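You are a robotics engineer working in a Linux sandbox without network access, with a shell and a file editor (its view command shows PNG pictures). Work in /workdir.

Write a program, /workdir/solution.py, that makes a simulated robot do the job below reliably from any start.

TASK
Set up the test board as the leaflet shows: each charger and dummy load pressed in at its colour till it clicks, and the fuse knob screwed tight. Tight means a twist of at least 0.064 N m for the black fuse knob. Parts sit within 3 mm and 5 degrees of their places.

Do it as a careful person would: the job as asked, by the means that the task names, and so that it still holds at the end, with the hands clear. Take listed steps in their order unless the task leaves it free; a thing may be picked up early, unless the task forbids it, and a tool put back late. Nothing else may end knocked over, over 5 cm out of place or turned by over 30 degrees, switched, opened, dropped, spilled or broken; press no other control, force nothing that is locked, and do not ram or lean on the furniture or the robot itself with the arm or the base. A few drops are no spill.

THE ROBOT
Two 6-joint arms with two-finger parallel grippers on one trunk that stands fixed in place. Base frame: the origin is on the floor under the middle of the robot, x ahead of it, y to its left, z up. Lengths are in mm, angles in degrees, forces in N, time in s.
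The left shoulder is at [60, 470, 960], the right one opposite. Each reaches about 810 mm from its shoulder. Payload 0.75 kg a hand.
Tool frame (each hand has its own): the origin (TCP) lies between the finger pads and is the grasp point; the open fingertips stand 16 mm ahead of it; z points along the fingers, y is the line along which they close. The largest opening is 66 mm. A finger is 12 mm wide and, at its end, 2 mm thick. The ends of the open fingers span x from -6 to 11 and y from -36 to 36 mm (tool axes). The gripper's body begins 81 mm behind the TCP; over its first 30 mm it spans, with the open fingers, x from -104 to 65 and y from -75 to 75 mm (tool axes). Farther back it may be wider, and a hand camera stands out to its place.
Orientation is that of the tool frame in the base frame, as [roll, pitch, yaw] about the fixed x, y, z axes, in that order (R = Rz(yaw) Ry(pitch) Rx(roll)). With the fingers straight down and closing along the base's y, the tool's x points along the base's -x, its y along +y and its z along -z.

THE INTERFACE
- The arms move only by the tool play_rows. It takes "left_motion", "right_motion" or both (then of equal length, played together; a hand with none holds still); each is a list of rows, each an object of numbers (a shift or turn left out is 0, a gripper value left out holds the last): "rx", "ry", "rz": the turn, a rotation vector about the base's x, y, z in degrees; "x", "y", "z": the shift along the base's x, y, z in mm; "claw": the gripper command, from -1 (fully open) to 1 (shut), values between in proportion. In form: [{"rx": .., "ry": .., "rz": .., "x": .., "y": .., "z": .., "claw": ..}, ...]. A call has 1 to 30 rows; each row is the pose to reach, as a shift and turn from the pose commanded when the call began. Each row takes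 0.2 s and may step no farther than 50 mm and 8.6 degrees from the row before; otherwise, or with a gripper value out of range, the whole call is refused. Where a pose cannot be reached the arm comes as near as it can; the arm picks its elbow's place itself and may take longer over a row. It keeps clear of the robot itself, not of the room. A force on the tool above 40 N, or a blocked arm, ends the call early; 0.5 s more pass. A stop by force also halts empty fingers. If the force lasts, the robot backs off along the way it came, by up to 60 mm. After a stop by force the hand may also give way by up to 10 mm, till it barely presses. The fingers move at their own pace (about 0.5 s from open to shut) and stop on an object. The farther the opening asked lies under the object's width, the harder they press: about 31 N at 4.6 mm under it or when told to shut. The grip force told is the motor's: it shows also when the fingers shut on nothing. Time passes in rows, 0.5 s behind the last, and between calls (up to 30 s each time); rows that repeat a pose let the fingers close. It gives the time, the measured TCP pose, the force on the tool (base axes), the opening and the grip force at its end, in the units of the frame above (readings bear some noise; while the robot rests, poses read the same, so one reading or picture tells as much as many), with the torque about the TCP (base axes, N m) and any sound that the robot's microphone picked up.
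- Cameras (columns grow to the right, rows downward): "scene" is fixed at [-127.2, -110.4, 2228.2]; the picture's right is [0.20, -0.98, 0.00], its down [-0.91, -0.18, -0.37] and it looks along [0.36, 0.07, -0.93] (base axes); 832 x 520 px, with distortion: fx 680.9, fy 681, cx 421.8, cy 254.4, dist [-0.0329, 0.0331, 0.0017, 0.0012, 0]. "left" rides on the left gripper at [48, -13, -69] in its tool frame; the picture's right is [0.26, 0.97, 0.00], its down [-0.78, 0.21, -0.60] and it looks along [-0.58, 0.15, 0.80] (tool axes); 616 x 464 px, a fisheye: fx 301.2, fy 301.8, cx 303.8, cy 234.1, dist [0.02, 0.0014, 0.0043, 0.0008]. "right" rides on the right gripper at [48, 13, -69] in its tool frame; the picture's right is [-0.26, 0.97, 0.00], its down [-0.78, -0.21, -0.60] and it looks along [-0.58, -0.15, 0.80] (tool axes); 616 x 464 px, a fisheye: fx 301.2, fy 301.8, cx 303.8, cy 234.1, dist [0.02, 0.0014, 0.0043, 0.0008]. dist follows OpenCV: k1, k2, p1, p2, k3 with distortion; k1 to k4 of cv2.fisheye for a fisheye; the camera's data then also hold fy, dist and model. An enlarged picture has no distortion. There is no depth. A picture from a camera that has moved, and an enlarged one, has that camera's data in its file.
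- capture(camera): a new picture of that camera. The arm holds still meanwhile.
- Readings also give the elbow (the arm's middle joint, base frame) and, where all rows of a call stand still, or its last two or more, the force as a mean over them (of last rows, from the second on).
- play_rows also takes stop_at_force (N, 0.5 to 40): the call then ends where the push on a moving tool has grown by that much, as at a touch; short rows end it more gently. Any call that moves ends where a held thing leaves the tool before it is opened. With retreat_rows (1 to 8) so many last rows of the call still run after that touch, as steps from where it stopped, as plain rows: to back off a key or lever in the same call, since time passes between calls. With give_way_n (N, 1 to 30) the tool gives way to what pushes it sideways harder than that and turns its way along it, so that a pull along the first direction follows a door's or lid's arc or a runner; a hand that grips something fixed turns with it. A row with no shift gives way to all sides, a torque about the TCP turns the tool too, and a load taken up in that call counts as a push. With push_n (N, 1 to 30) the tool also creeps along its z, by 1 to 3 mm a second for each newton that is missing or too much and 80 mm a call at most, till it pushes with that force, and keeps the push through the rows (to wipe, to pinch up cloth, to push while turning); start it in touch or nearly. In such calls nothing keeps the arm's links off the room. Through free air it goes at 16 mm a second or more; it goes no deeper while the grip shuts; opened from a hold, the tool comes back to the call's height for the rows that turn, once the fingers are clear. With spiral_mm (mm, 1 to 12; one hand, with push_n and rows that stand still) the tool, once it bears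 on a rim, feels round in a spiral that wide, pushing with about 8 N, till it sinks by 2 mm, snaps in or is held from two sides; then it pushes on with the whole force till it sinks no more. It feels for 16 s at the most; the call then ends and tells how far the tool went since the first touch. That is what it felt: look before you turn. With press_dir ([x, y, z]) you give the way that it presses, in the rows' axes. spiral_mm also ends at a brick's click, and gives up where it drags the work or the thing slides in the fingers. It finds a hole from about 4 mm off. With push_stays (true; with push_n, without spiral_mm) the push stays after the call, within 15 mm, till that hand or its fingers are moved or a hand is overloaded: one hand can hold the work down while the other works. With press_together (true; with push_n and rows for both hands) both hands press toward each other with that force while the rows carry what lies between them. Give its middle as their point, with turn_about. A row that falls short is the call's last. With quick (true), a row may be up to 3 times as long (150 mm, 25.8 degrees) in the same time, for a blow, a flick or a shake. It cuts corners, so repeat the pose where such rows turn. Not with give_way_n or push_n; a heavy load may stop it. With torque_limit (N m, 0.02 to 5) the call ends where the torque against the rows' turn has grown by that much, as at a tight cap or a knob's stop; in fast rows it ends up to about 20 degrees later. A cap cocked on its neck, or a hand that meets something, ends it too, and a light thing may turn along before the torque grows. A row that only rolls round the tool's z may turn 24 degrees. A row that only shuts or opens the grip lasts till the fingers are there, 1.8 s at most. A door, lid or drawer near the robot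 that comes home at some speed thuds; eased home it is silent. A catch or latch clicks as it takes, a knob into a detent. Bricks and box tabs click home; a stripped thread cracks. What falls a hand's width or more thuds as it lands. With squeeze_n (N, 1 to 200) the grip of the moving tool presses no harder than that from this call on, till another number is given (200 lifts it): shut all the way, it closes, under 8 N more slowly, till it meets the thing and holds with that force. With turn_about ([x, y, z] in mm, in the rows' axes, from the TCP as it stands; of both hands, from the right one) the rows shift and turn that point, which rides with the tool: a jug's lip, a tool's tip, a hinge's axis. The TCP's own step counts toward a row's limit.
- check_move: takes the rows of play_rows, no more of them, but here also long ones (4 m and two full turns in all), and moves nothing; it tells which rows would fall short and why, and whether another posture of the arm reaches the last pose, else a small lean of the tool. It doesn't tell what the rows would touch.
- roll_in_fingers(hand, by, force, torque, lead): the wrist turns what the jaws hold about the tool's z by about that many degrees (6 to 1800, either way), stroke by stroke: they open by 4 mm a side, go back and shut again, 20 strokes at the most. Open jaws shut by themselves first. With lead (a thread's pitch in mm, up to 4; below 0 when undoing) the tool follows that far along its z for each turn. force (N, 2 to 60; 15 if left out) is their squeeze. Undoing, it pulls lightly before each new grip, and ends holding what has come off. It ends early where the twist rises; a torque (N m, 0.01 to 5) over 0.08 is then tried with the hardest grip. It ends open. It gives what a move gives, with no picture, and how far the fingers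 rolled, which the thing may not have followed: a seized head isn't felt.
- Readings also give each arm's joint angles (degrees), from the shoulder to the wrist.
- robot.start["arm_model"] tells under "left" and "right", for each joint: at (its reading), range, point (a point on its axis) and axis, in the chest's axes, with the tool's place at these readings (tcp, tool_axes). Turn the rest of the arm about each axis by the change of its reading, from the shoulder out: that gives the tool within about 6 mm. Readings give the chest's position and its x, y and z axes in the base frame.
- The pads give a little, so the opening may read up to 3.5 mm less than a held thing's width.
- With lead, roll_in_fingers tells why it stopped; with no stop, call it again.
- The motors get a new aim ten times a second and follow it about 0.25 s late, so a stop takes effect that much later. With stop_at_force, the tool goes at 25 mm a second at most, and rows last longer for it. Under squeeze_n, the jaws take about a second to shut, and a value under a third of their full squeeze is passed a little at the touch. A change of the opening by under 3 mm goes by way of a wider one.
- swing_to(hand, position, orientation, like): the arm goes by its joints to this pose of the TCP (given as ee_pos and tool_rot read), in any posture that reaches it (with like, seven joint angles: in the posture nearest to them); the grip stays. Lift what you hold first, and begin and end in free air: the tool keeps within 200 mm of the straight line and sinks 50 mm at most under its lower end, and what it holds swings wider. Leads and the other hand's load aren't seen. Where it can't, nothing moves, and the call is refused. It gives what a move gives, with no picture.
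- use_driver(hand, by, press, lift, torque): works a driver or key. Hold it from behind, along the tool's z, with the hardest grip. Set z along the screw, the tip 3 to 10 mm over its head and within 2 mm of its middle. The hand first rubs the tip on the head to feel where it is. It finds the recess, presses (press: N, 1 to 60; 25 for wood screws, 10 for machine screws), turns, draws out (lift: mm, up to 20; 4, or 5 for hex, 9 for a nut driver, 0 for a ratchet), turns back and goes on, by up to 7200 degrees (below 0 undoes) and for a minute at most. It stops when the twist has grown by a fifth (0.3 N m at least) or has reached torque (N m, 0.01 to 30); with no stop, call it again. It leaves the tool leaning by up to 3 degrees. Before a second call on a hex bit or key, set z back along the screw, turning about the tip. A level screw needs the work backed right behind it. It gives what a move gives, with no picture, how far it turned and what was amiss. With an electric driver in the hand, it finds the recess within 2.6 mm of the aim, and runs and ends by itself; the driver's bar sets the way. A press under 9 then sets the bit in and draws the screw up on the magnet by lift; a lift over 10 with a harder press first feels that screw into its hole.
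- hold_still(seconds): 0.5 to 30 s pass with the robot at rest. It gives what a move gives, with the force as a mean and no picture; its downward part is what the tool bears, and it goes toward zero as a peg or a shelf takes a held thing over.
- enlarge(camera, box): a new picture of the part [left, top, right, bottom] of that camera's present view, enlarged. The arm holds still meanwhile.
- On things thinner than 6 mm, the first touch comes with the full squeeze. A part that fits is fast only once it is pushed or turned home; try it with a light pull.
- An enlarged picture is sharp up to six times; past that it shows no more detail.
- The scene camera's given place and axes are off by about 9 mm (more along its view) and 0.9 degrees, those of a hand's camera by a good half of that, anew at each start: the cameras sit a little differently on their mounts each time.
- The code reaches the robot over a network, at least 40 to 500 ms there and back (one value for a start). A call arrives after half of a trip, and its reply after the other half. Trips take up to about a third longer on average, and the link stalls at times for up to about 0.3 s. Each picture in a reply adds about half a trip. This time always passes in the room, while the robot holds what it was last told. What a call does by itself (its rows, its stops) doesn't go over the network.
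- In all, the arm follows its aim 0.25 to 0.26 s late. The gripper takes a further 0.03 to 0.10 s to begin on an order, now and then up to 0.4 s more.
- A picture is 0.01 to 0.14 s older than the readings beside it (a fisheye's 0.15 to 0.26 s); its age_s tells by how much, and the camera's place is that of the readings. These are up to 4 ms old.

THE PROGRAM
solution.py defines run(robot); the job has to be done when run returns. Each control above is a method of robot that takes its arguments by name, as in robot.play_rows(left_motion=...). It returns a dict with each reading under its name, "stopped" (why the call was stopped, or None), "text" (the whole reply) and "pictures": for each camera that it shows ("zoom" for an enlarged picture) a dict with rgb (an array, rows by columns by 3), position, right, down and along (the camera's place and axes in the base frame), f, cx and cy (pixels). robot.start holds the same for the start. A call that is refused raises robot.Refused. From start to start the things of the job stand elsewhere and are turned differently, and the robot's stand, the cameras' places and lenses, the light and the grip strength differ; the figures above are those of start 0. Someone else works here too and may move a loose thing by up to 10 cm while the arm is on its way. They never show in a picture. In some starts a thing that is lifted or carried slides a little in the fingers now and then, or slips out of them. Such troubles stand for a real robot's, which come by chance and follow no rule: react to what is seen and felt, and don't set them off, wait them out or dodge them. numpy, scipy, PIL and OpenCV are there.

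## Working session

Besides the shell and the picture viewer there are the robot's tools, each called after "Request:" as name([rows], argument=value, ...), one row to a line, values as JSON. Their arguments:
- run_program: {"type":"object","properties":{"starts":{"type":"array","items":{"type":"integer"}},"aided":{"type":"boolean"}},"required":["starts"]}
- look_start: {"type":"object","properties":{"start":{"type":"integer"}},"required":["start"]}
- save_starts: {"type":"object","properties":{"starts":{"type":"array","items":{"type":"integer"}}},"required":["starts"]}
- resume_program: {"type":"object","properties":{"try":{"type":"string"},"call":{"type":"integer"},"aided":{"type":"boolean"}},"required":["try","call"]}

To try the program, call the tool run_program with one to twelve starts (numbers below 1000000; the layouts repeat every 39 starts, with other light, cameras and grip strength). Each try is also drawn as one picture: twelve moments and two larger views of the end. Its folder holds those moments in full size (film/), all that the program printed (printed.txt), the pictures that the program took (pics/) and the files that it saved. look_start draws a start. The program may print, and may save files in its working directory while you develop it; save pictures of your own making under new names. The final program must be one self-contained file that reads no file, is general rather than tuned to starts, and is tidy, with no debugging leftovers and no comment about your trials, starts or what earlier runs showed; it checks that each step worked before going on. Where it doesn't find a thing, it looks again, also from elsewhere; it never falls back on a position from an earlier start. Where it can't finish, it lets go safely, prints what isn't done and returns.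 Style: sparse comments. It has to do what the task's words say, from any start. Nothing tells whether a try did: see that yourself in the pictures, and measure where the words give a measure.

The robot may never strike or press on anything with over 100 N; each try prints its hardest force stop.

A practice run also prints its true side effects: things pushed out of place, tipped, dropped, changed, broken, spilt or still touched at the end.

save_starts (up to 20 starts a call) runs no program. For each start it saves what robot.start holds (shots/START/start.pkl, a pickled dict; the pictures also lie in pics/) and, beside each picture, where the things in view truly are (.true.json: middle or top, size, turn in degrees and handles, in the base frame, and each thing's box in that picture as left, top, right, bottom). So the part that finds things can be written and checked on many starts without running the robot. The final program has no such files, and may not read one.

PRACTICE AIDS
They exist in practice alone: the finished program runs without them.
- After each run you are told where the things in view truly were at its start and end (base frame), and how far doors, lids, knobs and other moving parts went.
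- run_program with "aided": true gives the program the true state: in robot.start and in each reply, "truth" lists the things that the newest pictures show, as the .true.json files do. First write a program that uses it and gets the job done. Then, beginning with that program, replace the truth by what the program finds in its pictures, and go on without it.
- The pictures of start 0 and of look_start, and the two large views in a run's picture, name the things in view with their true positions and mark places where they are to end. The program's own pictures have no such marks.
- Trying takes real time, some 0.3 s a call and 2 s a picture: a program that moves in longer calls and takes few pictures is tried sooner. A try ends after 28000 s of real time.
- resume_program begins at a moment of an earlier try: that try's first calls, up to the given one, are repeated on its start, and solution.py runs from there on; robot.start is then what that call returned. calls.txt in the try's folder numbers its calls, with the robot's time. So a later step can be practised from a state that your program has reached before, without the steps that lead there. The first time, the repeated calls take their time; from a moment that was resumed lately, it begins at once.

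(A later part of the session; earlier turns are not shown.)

Request:
run_program(starts=[408,409,410,411,412,413,414,415])

```text
start 408: the program ran to its end; ended at 1310 s after 597 calls; force stops 0; side effects: none; picture: runs/054_start408/film.png
truly, at the start (base frame, mm): test board middle [518.0, -14.0, 772.0], turned 32.0 degrees; red charger middle [548.0, 243.0, 788.0], turned -96.0 degrees; red dummy load middle [442.0, -323.0, 792.0], turned -86.0 degrees; white charger middle [501.0, 443.0, 762.0], turned -123.0 degrees; white dummy load middle [569.0, -247.0, 792.0], turned -86.0 degrees; blue charger middle [712.0, 241.0, 762.0], turned 120.0 degrees; blue dummy load middle [437.0, -256.0, 792.0], turned -86.0 degrees; yellow charger middle [555.0, 311.0, 788.0], turned -96.0 degrees; yellow dummy load middle [508.0, -319.0, 792.0], turned -86.0 degrees; green charger middle [482.0, 250.0, 788.0], turned -96.0 degrees; green dummy load middle [503.0, -251.0, 792.0], turned -86.0 degrees; black fuse knob middle [682.0, -250.0, 768.0], turned -44.0 degrees; charger block middle [552.0, 277.0, 763.0], turned -96.0 degrees; load block middle [506.0, -285.0, 763.0], turned -86.0 degrees; free end of the full spare tape roll middle [374.0, 690.0, 984.0], turned to 0.0 degrees (shut -10.0, open 178.0)
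truly, at the end (base frame, mm): test board middle [504.0, -20.0, 772.0], turned 19.0 degrees; red charger middle [359.0, -60.0, 807.0], turned -161.0 degrees; red dummy load middle [359.0, -60.0, 855.0], turned 19.0 degrees; white charger middle [416.0, -40.0, 808.0], turned 19.0 degrees; white dummy load middle [416.0, -40.0, 855.0], turned 19.0 degrees; blue charger middle [473.0, -21.0, 807.0], turned 19.0 degrees; blue dummy load middle [473.0, -21.0, 855.0], turned 20.0 degrees; yellow charger middle [529.0, -1.0, 807.0], turned 19.0 degrees; yellow dummy load middle [529.0, -1.0, 855.0], turned 20.0 degrees; green charger middle [586.0, 19.0, 807.0], turned 19.0 degrees; green dummy load middle [586.0, 19.0, 855.0], turned 19.0 degrees; black fuse knob middle [645.0, 40.0, 795.0], turned 138.0 degrees; free end of the full spare tape roll middle [374.0, 690.0, 984.0], turned to 0.0 degrees (shut -10.0, open 178.0); twelve volt two amp adapter box lid middle [150.0, 764.0, 1008.0], turned to -0.0 degrees (shut 0.0, open 170.0); twelve volt two amp adapter box middle [150.0, 760.0, 984.0], turned -87.0 degrees; full spare tape roll middle [360.0, 750.0, 984.0], turned -90.0 degrees
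truly, parts that move: free end of the full spare tape roll turns from -10 (shut) to 178 (open) degrees: 0 at the start, 0 to 0 on the way, 0 at the end; twelve volt two amp adapter box lid turns from 0 (shut) to 170 (open) degrees: -0 at the start, -0 to -0 on the way, -0 at the end; flat adapter box lid turns from 0 (shut) to 170 (open) degrees: -0 at the start, -0 to -0 on the way, -0 at the end; long box lid turns from 0 (shut) to 170 (open) degrees: -0 at the start, -0 to -0 on the way, -0 at the end; small flat box lid turns from 0 (shut) to 170 (open) degrees: -0 at the start, -0 to -0 on the way, -0 at the end; gashed adapter box lid turns from 0 (shut) to 170 (open) degrees: -0 at the start, -0 to -0 on the way, -0 at the end
Trying again: the yellow load did not find its hole
The board is set up.

start 409: the program ran to its end; ended at 824 s after 414 calls; force stops 0; side effects: none; picture: runs/054_start409/film.png
truly, at the start (base frame, mm): test board middle [448.0, 23.0, 772.0], turned 178.0 degrees; red charger middle [444.0, 239.0, 762.0], turned 17.0 degrees; red dummy load middle [360.0, -261.0, 792.0], turned -113.0 degrees; white charger middle [382.0, 404.0, 788.0], turned -90.0 degrees; white dummy load middle [508.0, -250.0, 792.0], turned -113.0 degrees; blue charger middle [622.0, 170.0, 762.0], turned 14.0 degrees; blue dummy load middle [386.0, -199.0, 792.0], turned -113.0 degrees; yellow charger middle [448.0, 404.0, 788.0], turned -90.0 degrees; yellow dummy load middle [421.0, -287.0, 792.0], turned -113.0 degrees; green charger middle [367.0, 182.0, 762.0], turned -15.0 degrees; green dummy load middle [447.0, -224.0, 792.0], turned -113.0 degrees; black fuse knob middle [602.0, -225.0, 769.0], turned 109.0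 degrees; load block middle [434.0, -256.0, 763.0], turned -113.0 degrees; charger block middle [448.0, 370.0, 763.0], turned -90.0 degrees
truly, at the end (base frame, mm): test board middle [421.0, 0.0, 772.0], turned 172.0 degrees; red charger middle [568.0, -30.0, 808.0], turned -8.0 degrees; red dummy load middle [568.0, -30.0, 855.0], turned -9.0 degrees; white charger middle [509.0, -22.0, 808.0], turned -8.0 degrees; white dummy load middle [509.0, -22.0, 855.0], turned 172.0 degrees; blue charger middle [449.0, -14.0, 807.0], turned -8.0 degrees; blue dummy load middle [449.0, -14.0, 855.0], turned 172.0 degrees; yellow charger middle [390.0, -5.0, 807.0], turned -8.0 degrees; yellow dummy load middle [390.0, -5.0, 855.0], turned -8.0 degrees; green charger middle [331.0, 3.0, 808.0], turned -8.0 degrees; green dummy load middle [331.0, 3.0, 855.0], turned 173.0 degrees; black fuse knob middle [268.0, 11.0, 795.0], turned -103.0 degrees; free end of the full spare tape roll middle [274.0, 740.0, 984.0], turned to 0.0 degrees (shut -10.0, open 178.0); full spare tape roll middle [260.0, 800.0, 984.0], turned -90.0 degrees; twelve volt two amp adapter box lid middle [50.0, 814.0, 1008.0], turned to -0.0 degrees (shut 0.0, open 170.0); twelve volt two amp adapter box middle [50.0, 810.0, 984.0], turned -87.0 degrees
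truly, parts that move: free end of the full spare tape roll turns from -10 (shut) to 178 (open) degrees: 0 at the start, 0 to 0 on the way, 0 at the end; twelve volt two amp adapter box lid turns from 0 (shut) to 170 (open) degrees: -0 at the start, -0 to -0 on the way, -0 at the end; gashed adapter box lid turns from 0 (shut) to 170 (open) degrees: -0 at the start, -0 to -0 on the way, -0 at the end; flat adapter box lid turns from 0 (shut) to 170 (open) degrees: -0 at the start, -0 to -0 on the way, -0 at the end; long box lid turns from 0 (shut) to 170 (open) degrees: -0 at the start, -0 to -0 on the way, -0 at the end; small flat box lid turns from 0 (shut) to 170 (open) degrees: -0 at the start, -0 to -0 on the way, -0 at the end
Trying again: the black knob is no longer where it was
The board is set up.

start 410: the program ran to its end; ended at 1062 s after 518 calls; force stops 0; side effects: none; picture: runs/054_start410/film.png
truly, at the start (base frame, mm): test board middle [512.0, 1.0, 772.0], turned 12.0 degrees; red charger middle [560.0, 266.0, 788.0], turned -90.0 degrees; red dummy load middle [470.0, -390.0, 792.0], turned -83.0 degrees; white charger middle [505.0, 440.0, 762.0], turned -91.0 degrees; white dummy load middle [593.0, -307.0, 792.0], turned -83.0 degrees; blue charger middle [627.0, 186.0, 762.0], turned 62.0 degrees; blue dummy load middle [462.0, -322.0, 792.0], turned -83.0 degrees; yellow charger middle [599.0, 424.0, 762.0], turned 3.0 degrees; yellow dummy load middle [535.0, -382.0, 792.0], turned -83.0 degrees; green charger middle [494.0, 266.0, 788.0], turned -90.0 degrees; green dummy load middle [528.0, -315.0, 792.0], turned -83.0 degrees; black fuse knob middle [702.0, -252.0, 769.0], turned 114.0 degrees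; charger block middle [560.0, 300.0, 763.0], turned -90.0 degrees; load block middle [531.0, -348.0, 763.0], turned -83.0 degrees
truly, at the end (base frame, mm): test board middle [502.0, 10.0, 772.0], turned 28.0 degrees; red charger middle [364.0, -51.0, 808.0], turned -152.0 degrees; red dummy load middle [364.0, -51.0, 855.0], turned -152.0 degrees; white charger middle [417.0, -23.0, 808.0], turned 28.0 degrees; white dummy load middle [417.0, -23.0, 855.0], turned -152.0 degrees; blue charger middle [471.0, 5.0, 807.0], turned -152.0 degrees; blue dummy load middle [471.0, 5.0, 855.0], turned -152.0 degrees; yellow charger middle [524.0, 34.0, 807.0], turned 28.0 degrees; yellow dummy load middle [524.0, 34.0, 855.0], turned -152.0 degrees; green charger middle [576.0, 61.0, 807.0], turned -152.0 degrees; green dummy load middle [576.0, 61.0, 855.0], turned -152.0 degrees; black fuse knob middle [632.0, 91.0, 795.0], turned 48.0 degrees; free end of the full spare tape roll middle [374.0, 690.0, 984.0], turned to 0.0 degrees (shut -10.0, open 178.0); twelve volt two amp adapter box lid middle [150.0, 764.0, 1008.0], turned to -0.0 degrees (shut 0.0, open 170.0); twelve volt two amp adapter box middle [150.0, 760.0, 984.0], turned -87.0 degrees; full spare tape roll middle [360.0, 750.0, 984.0], turned -90.0 degrees
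truly, parts that move: free end of the full spare tape roll turns from -10 (shut) to 178 (open) degrees: 0 at the start, 0 to 0 on the way, 0 at the end; twelve volt two amp adapter box lid turns from 0 (shut) to 170 (open) degrees: -0 at the start, -0 to -0 on the way, -0 at the end; gashed adapter box lid turns from 0 (shut) to 170 (open) degrees: -0 at the start, -0 to -0 on the way, -0 at the end; flat adapter box lid turns from 0 (shut) to 170 (open) degrees: -0 at the start, -0 to -0 on the way, -0 at the end; long box lid turns from 0 (shut) to 170 (open) degrees: -0 at the start, -0 to -0 on the way, -0 at the end; small flat box lid turns from 0 (shut) to 170 (open) degrees: -0 at the start, -0 to -0 on the way, -0 at the end
Trying again: the green charger did not find its hole
Trying again: the yellow charger did not find its hole
Trying again: the yellow charger did not find its hole
Trying again: the yellow charger did not find its hole
Trying again: the yellow charger did not find its hole
Trying again: the yellow charger did not find its hole
The board is set up.

start 411: the program ran to its end; ended at 928 s after 473 calls; force stops 0; side effects: none; picture: runs/054_start411/film.png
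truly, at the start (base frame, mm): test board middle [568.0, 98.0, 772.0], turned 164.0 degrees; red charger middle [560.0, 266.0, 788.0], turned -90.0 degrees; red dummy load middle [505.0, -378.0, 792.0], turned -70.0 degrees; white charger middle [387.0, 404.0, 762.0], turned 117.0 degrees; white dummy load middle [606.0, -269.0, 792.0], turned -70.0 degrees; blue charger middle [626.0, 266.0, 788.0], turned -90.0 degrees; blue dummy load middle [482.0, -314.0, 792.0], turned -70.0 degrees; yellow charger middle [498.0, 453.0, 762.0], turned 128.0 degrees; yellow dummy load middle [567.0, -355.0, 792.0], turned -70.0 degrees; green charger middle [494.0, 266.0, 788.0], turned -90.0 degrees; green dummy load middle [544.0, -291.0, 792.0], turned -70.0 degrees; black fuse knob middle [711.0, -283.0, 763.0], turned -93.0 degrees; charger block middle [560.0, 300.0, 763.0], turned -90.0 degrees; load block middle [555.0, -323.0, 763.0], turned -70.0 degrees
truly, at the end (base frame, mm): test board middle [572.0, 85.0, 772.0], turned 169.0 degrees; red charger middle [718.0, 47.0, 807.0], turned 169.0 degrees; red dummy load middle [718.0, 47.0, 855.0], turned 169.0 degrees; white charger middle [659.0, 58.0, 807.0], turned 169.0 degrees; white dummy load middle [659.0, 58.0, 855.0], turned 169.0 degrees; blue charger middle [600.0, 69.0, 807.0], turned 169.0 degrees; blue dummy load middle [600.0, 69.0, 855.0], turned -11.0 degrees; yellow charger middle [541.0, 80.0, 807.0], turned -11.0 degrees; yellow dummy load middle [541.0, 80.0, 855.0], turned -11.0 degrees; green charger middle [482.0, 92.0, 808.0], turned -11.0 degrees; green dummy load middle [482.0, 92.0, 855.0], turned -11.0 degrees; black fuse knob middle [420.0, 103.0, 795.0], turned 60.0 degrees; free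 end of the full spare tape roll middle [374.0, 690.0, 984.0], turned to 0.0 degrees (shut -10.0, open 178.0); full spare tape roll middle [360.0, 750.0, 984.0], turned -90.0 degrees
truly, parts that move: free end of the full spare tape roll turns from -10 (shut) to 178 (open) degrees: 0 at the start, 0 to 0 on the way, 0 at the end; flat adapter box lid turns from 0 (shut) to 170 (open) degrees: -0 at the start, -0 to -0 on the way, -0 at the end; long box lid turns from 0 (shut) to 170 (open) degrees: -0 at the start, -0 to -0 on the way, -0 at the end; small flat box lid turns from 0 (shut) to 170 (open) degrees: -0 at the start, -0 to -0 on the way, -0 at the end; gashed adapter box lid turns from 0 (shut) to 170 (open) degrees: -0 at the start, -0 to -0 on the way, -0 at the end; twelve volt two amp adapter box lid turns from 0 (shut) to 170 (open) degrees: -0 at the start, -0 to -0 on the way, -0 at the end
Trying again: the green charger did not find its hole
Trying again: the blue charger did not find its hole
Trying again: the fingers did not get down around the white load
The board is set up.

start 412: the program ran to its end; ended at 879 s after 462 calls; force stops 0; side effects: none; picture: runs/054_start412/film.png
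truly, at the start (base frame, mm): test board middle [449.0, 91.0, 772.0], turned -175.0 degrees; red charger middle [499.0, 273.0, 788.0], turned -95.0 degrees; red dummy load middle [434.0, -300.0, 792.0], turned -80.0 degrees; white charger middle [440.0, 347.0, 788.0], turned -95.0 degrees; white dummy load middle [552.0, -210.0, 792.0], turned -80.0 degrees; blue charger middle [660.0, 222.0, 762.0], turned -76.0 degrees; blue dummy load middle [422.0, -233.0, 792.0], turned -80.0 degrees; yellow charger middle [505.0, 341.0, 788.0], turned -95.0 degrees; yellow dummy load middle [499.0, -288.0, 792.0], turned -80.0 degrees; green charger middle [434.0, 279.0, 788.0], turned -95.0 degrees; green dummy load middle [487.0, -221.0, 792.0], turned -80.0 degrees; black fuse knob middle [629.0, -253.0, 768.0], turned -14.0 degrees; charger block middle [502.0, 307.0, 763.0], turned -95.0 degrees; load block middle [493.0, -255.0, 763.0], turned -80.0 degrees
truly, at the end (base frame, mm): test board middle [451.0, 84.0, 772.0], turned -176.0 degrees; red charger middle [602.0, 85.0, 807.0], turned -176.0 degrees; red dummy load middle [602.0, 85.0, 855.0], turned 3.0 degrees; white charger middle [542.0, 80.0, 807.0], turned -176.0 degrees; white dummy load middle [542.0, 80.0, 855.0], turned -176.0 degrees; blue charger middle [482.0, 76.0, 807.0], turned -176.0 degrees; blue dummy load middle [482.0, 76.0, 855.0], turned -176.0 degrees; yellow charger middle [422.0, 72.0, 807.0], turned -176.0 degrees; yellow dummy load middle [422.0, 72.0, 855.0], turned -176.0 degrees; green charger middle [363.0, 67.0, 808.0], turned -176.0 degrees; green dummy load middle [363.0, 67.0, 855.0], turned -176.0 degrees; black fuse knob middle [300.0, 63.0, 795.0], turned -44.0 degrees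; full spare tape roll middle [310.0, 800.0, 984.0], turned -90.0 degrees; twelve volt two amp adapter box lid middle [100.0, 814.0, 1008.0], turned to -0.0 degrees (shut 0.0, open 170.0); twelve volt two amp adapter box middle [100.0, 810.0, 984.0], turned -87.0 degrees
truly, parts that move: free end of the full spare tape roll turns from -10 (shut) to 178 (open) degrees: 0 at the start, 0 to 0 on the way, 0 at the end; twelve volt two amp adapter box lid turns from 0 (shut) to 170 (open) degrees: -0 at the start, -0 to -0 on the way, -0 at the end; gashed adapter box lid turns from 0 (shut) to 170 (open) degrees: -0 at the start, -0 to -0 on the way, -0 at the end; flat adapter box lid turns from 0 (shut) to 170 (open) degrees: -0 at the start, -0 to -0 on the way, -0 at the end; long box lid turns from 0 (shut) to 170 (open) degrees: -0 at the start, -0 to -0 on the way, -0 at the end; small flat box lid turns from 0 (shut) to 170 (open) degrees: -0 at the start, -0 to -0 on the way, -0 at the end
Trying again: the white charger did not find its hole
Trying again: the red load is no longer where it was
Trying again: the red load is no longer where it was
Trying again: the red load did not go home
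The board is set up.

start 413: the program ran to its end; ended at 876 s after 428 calls; force stops 0; side effects: none; picture: runs/054_start413/film.png
truly, at the start (base frame, mm): test board middle [521.0, 21.0, 772.0], turned 28.0 degrees; red charger middle [560.0, 266.0, 788.0], turned -90.0 degrees; red dummy load middle [523.0, -352.0, 792.0], turned -59.0 degrees; white charger middle [392.0, 288.0, 762.0], turned 104.0 degrees; white dummy load middle [601.0, -226.0, 792.0], turned -59.0 degrees; blue charger middle [618.0, 184.0, 762.0], turned -167.0 degrees; blue dummy load middle [488.0, -294.0, 792.0], turned -59.0 degrees; yellow charger middle [515.0, 469.0, 762.0], turned 70.0 degrees; yellow dummy load middle [579.0, -318.0, 792.0], turned -59.0 degrees; green charger middle [474.0, 198.0, 762.0], turned 79.0 degrees; green dummy load middle [544.0, -260.0, 792.0], turned -59.0 degrees; black fuse knob middle [636.0, -284.0, 775.0], turned -59.0 degrees; charger block middle [560.0, 300.0, 763.0], turned -90.0 degrees; load block middle [562.0, -289.0, 763.0], turned -59.0 degrees
truly, at the end (base frame, mm): test board middle [520.0, 2.0, 772.0], turned 15.0 degrees; red charger middle [372.0, -27.0, 808.0], turned -165.0 degrees; red dummy load middle [372.0, -27.0, 855.0], turned -165.0 degrees; white charger middle [430.0, -12.0, 807.0], turned -165.0 degrees; white dummy load middle [430.0, -12.0, 855.0], turned -165.0 degrees; blue charger middle [488.0, 4.0, 807.0], turned -165.0 degrees; blue dummy load middle [488.0, 4.0, 855.0], turned -165.0 degrees; yellow charger middle [546.0, 19.0, 807.0], turned -165.0 degrees; yellow dummy load middle [546.0, 19.0, 855.0], turned -165.0 degrees; green charger middle [604.0, 34.0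, 807.0], turned 15.0 degrees; green dummy load middle [604.0, 34.0, 855.0], turned -165.0 degrees; black fuse knob middle [665.0, 50.0, 795.0], turned -153.0 degrees; free end of the full spare tape roll middle [374.0, 689.0, 984.0], turned to 0.0 degrees (shut -10.0, open 178.0); full spare tape roll middle [360.0, 750.0, 984.0], turned -90.0 degrees
truly, parts that move: free end of the full spare tape roll turns from -10 (shut) to 178 (open) degrees: 0 at the start, 0 to 0 on the way, 0 at the end; flat adapter box lid turns from 0 (shut) to 170 (open) degrees: -0 at the start, -0 to -0 on the way, -0 at the end; long box lid turns from 0 (shut) to 170 (open) degrees: -0 at the start, -0 to -0 on the way, -0 at the end; small flat box lid turns from 0 (shut) to 170 (open) degrees: -0 at the start, -0 to -0 on the way, -0 at the end; gashed adapter box lid turns from 0 (shut) to 170 (open) degrees: -0 at the start, -0 to -0 on the way, -0 at the end
The board is set up.

start 414: the program ran to its end; ended at 866 s after 451 calls; force stops 0; side effects: none; picture: runs/054_start414/film.png
truly, at the start (base frame, mm): test board middle [445.0, -27.0, 772.0], turned -143.0 degrees; red charger middle [547.0, 196.0, 762.0], turned 97.0 degrees; red dummy load middle [455.0, -381.0, 792.0], turned -59.0 degrees; white charger middle [429.0, 365.0, 788.0], turned -91.0 degrees; white dummy load middle [534.0, -255.0, 792.0], turned -59.0 degrees; blue charger middle [674.0, 292.0, 762.0], turned -170.0 degrees; blue dummy load middle [420.0, -323.0, 792.0], turned -59.0 degrees; yellow charger middle [495.0, 364.0, 788.0], turned -91.0 degrees; yellow dummy load middle [512.0, -348.0, 792.0], turned -59.0 degrees; green charger middle [454.0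, 194.0, 762.0], turned 117.0 degrees; green dummy load middle [477.0, -289.0, 792.0], turned -59.0 degrees; black fuse knob middle [569.0, -314.0, 775.0], turned -59.0 degrees; charger block middle [495.0, 330.0, 763.0], turned -91.0 degrees; load block middle [495.0, -318.0, 763.0], turned -59.0 degrees; packing tape roll middle [634.0, 512.0, 774.0], turned -85.0 degrees
truly, at the end (base frame, mm): test board middle [460.0, -52.0, 772.0], turned -152.0 degrees; red charger middle [597.0, 9.0, 808.0], turned 28.0 degrees; red dummy load middle [597.0, 9.0, 855.0], turned -152.0 degrees; white charger middle [544.0, -19.0, 808.0], turned -152.0 degrees; white dummy load middle [544.0, -19.0, 855.0], turned -152.0 degrees; blue charger middle [491.0, -47.0, 808.0], turned 28.0 degrees; blue dummy load middle [491.0, -47.0, 855.0], turned 28.0 degrees; yellow charger middle [438.0, -75.0, 807.0], turned -152.0 degrees; yellow dummy load middle [438.0, -75.0, 855.0], turned 27.0 degrees; green charger middle [385.0, -103.0, 808.0], turned 28.0 degrees; green dummy load middle [385.0, -103.0, 855.0], turned 28.0 degrees; black fuse knob middle [329.0, -132.0, 795.0], turned 169.0 degrees; free end of the full spare tape roll middle [324.0, 689.0, 984.0], turned to 0.0 degrees (shut -10.0, open 178.0); full spare tape roll middle [310.0, 750.0, 984.0], turned -90.0 degrees; charger block middle [495.0, 330.0, 763.0], turned -91.0 degrees; load block middle [494.0, -318.0, 763.0], turned -59.0 degrees
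truly, parts that move: free end of the full spare tape roll turns from -10 (shut) to 178 (open) degrees: 0 at the start, 0 to 0 on the way, 0 at the end; gashed adapter box lid turns from 0 (shut) to 170 (open) degrees: -0 at the start, -0 to -0 on the way, -0 at the end; flat adapter box lid turns from 0 (shut) to 170 (open) degrees: -0 at the start, -0 to -0 on the way, -0 at the end; small flat box lid turns from 0 (shut) to 170 (open) degrees: -0 at the start, -0 to -0 on the way, -0 at the end; long box lid turns from 0 (shut) to 170 (open) degrees: -0 at the start, -0 to -0 on the way, -0 at the end
Trying again: the yellow charger did not find its hole
The board is set up.

start 415: the program ran to its end; ended at 763 s after 381 calls; force stops 0; side effects: none; picture: runs/054_start415/film.png
truly, at the start (base frame, mm): test board middle [459.0, -42.0, 772.0], turned -149.0 degrees; red charger middle [465.0, 193.0, 762.0], turned -55.0 degrees; red dummy load middle [404.0, -346.0, 792.0], turned -118.0 degrees; white charger middle [434.0, 369.0, 788.0], turned -99.0 degrees; white dummy load middle [553.0, -347.0, 792.0], turned -118.0 degrees; blue charger middle [550.0, 186.0, 762.0], turned 14.0 degrees; blue dummy load middle [436.0, -286.0, 792.0], turned -118.0 degrees; yellow charger middle [499.0, 358.0, 788.0], turned -99.0 degrees; yellow dummy load middle [463.0, -377.0, 792.0], turned -118.0 degrees; green charger middle [423.0, 301.0, 788.0], turned -99.0 degrees; green dummy load middle [494.0, -317.0, 792.0], turned -118.0 degrees; black fuse knob middle [628.0, -358.0, 769.0], turned 21.0 degrees; load block middle [479.0, -347.0, 763.0], turned -118.0 degrees; charger block middle [494.0, 324.0, 763.0], turned -99.0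 degrees
truly, at the end (base frame, mm): test board middle [459.0, -41.0, 772.0], turned -149.0 degrees; red charger middle [593.0, 28.0, 808.0], turned 31.0 degrees; red dummy load middle [592.0, 27.0, 855.0], turned -148.0 degrees; white charger middle [541.0, -4.0, 807.0], turned 31.0 degrees; white dummy load middle [541.0, -4.0, 855.0], turned -149.0 degrees; blue charger middle [490.0, -35.0, 808.0], turned 31.0 degrees; blue dummy load middle [490.0, -35.0, 855.0], turned -149.0 degrees; yellow charger middle [438.0, -66.0, 808.0], turned -149.0 degrees; yellow dummy load middle [438.0, -66.0, 855.0], turned -149.0 degrees; green charger middle [387.0, -97.0, 808.0], turned -149.0 degrees; green dummy load middle [387.0, -97.0, 855.0], turned -148.0 degrees; black fuse knob middle [333.0, -129.0, 795.0], turned -18.0 degrees; free end of the full spare tape roll middle [324.0, 690.0, 984.0], turned to 0.0 degrees (shut -10.0, open 178.0); full spare tape roll middle [310.0, 750.0, 984.0], turned -90.0 degrees; twelve volt two amp adapter box lid middle [100.0, 764.0, 1008.0], turned to -0.0 degrees (shut 0.0, open 170.0); twelve volt two amp adapter box middle [100.0, 760.0, 984.0], turned -87.0 degrees
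truly, parts that move: free end of the full spare tape roll turns from -10 (shut) to 178 (open) degrees: 0 at the start, 0 to 0 on the way, 0 at the end; twelve volt two amp adapter box lid turns from 0 (shut) to 170 (open) degrees: -0 at the start, -0 to -0 on the way, -0 at the end; gashed adapter box lid turns from 0 (shut) to 170 (open) degrees: -0 at the start, -0 to -0 on the way, -0 at the end; flat adapter box lid turns from 0 (shut) to 170 (open) degrees: -0 at the start, -0 to -0 on the way, -0 at the end; long box lid turns from 0 (shut) to 170 (open) degrees: -0 at the start, -0 to -0 on the way, -0 at the end; small flat box lid turns from 0 (shut) to 170 (open) degrees: -0 at the start, -0 to -0 on the way, -0 at the end
Trying again: the red charger did not find its hole
Trying again: the red charger did not find its hole
Trying again: the red charger did not find its hole
Trying again: the green charger did not find its hole
The board is set up.
```

```bash
cd /workdir; md5sum solution.py runs/05[34]*/solution.py | cut -d' ' -f1 | sort | uniq -c; cat runs/05[34]*/printed.txt | sed -E 's/(red|white|blue|yellow|green|black) (charger|load|knob)/PART/' | sort | uniq -c; echo tries with missed insertions: $(grep -lE "find its hole|go home" runs/05[34]*/printed.txt | wc -l)
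```

```text
     17 6b733755c11623fac86062690c2590b2
     16 The board is set up.
     26 Trying again: the PART did not find its hole
      4 Trying again: the PART did not go home
      6 Trying again: the PART is no longer where it was
      1 Trying again: the fingers did not get down around the PART
      1 Trying again: the knob did not get tight
      1 Trying again: the seat of the PART was not where it should be
tries with missed insertions: 12
```

View /workdir/runs/054_start410/film.png

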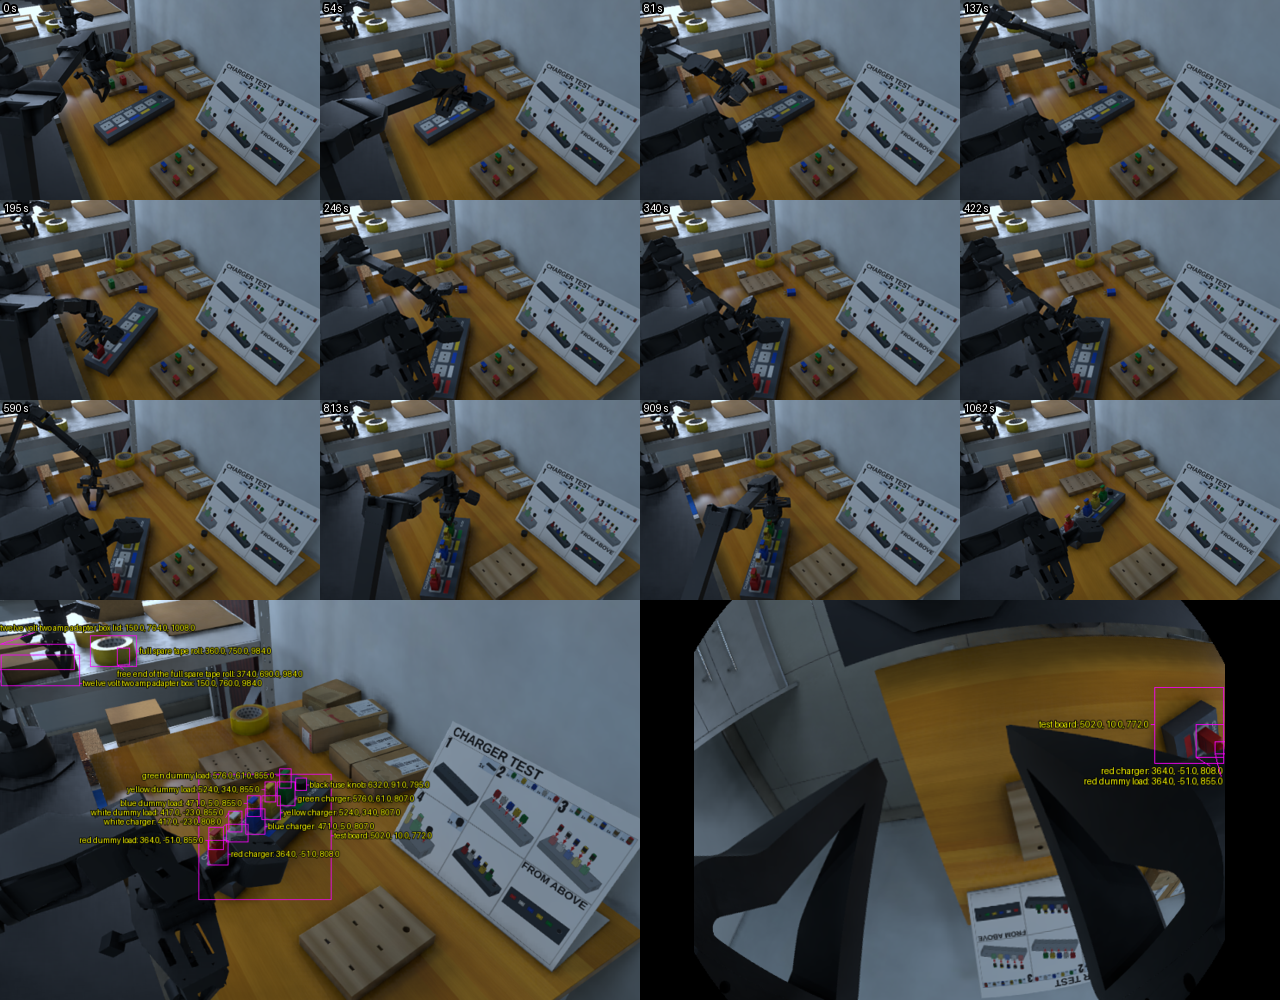

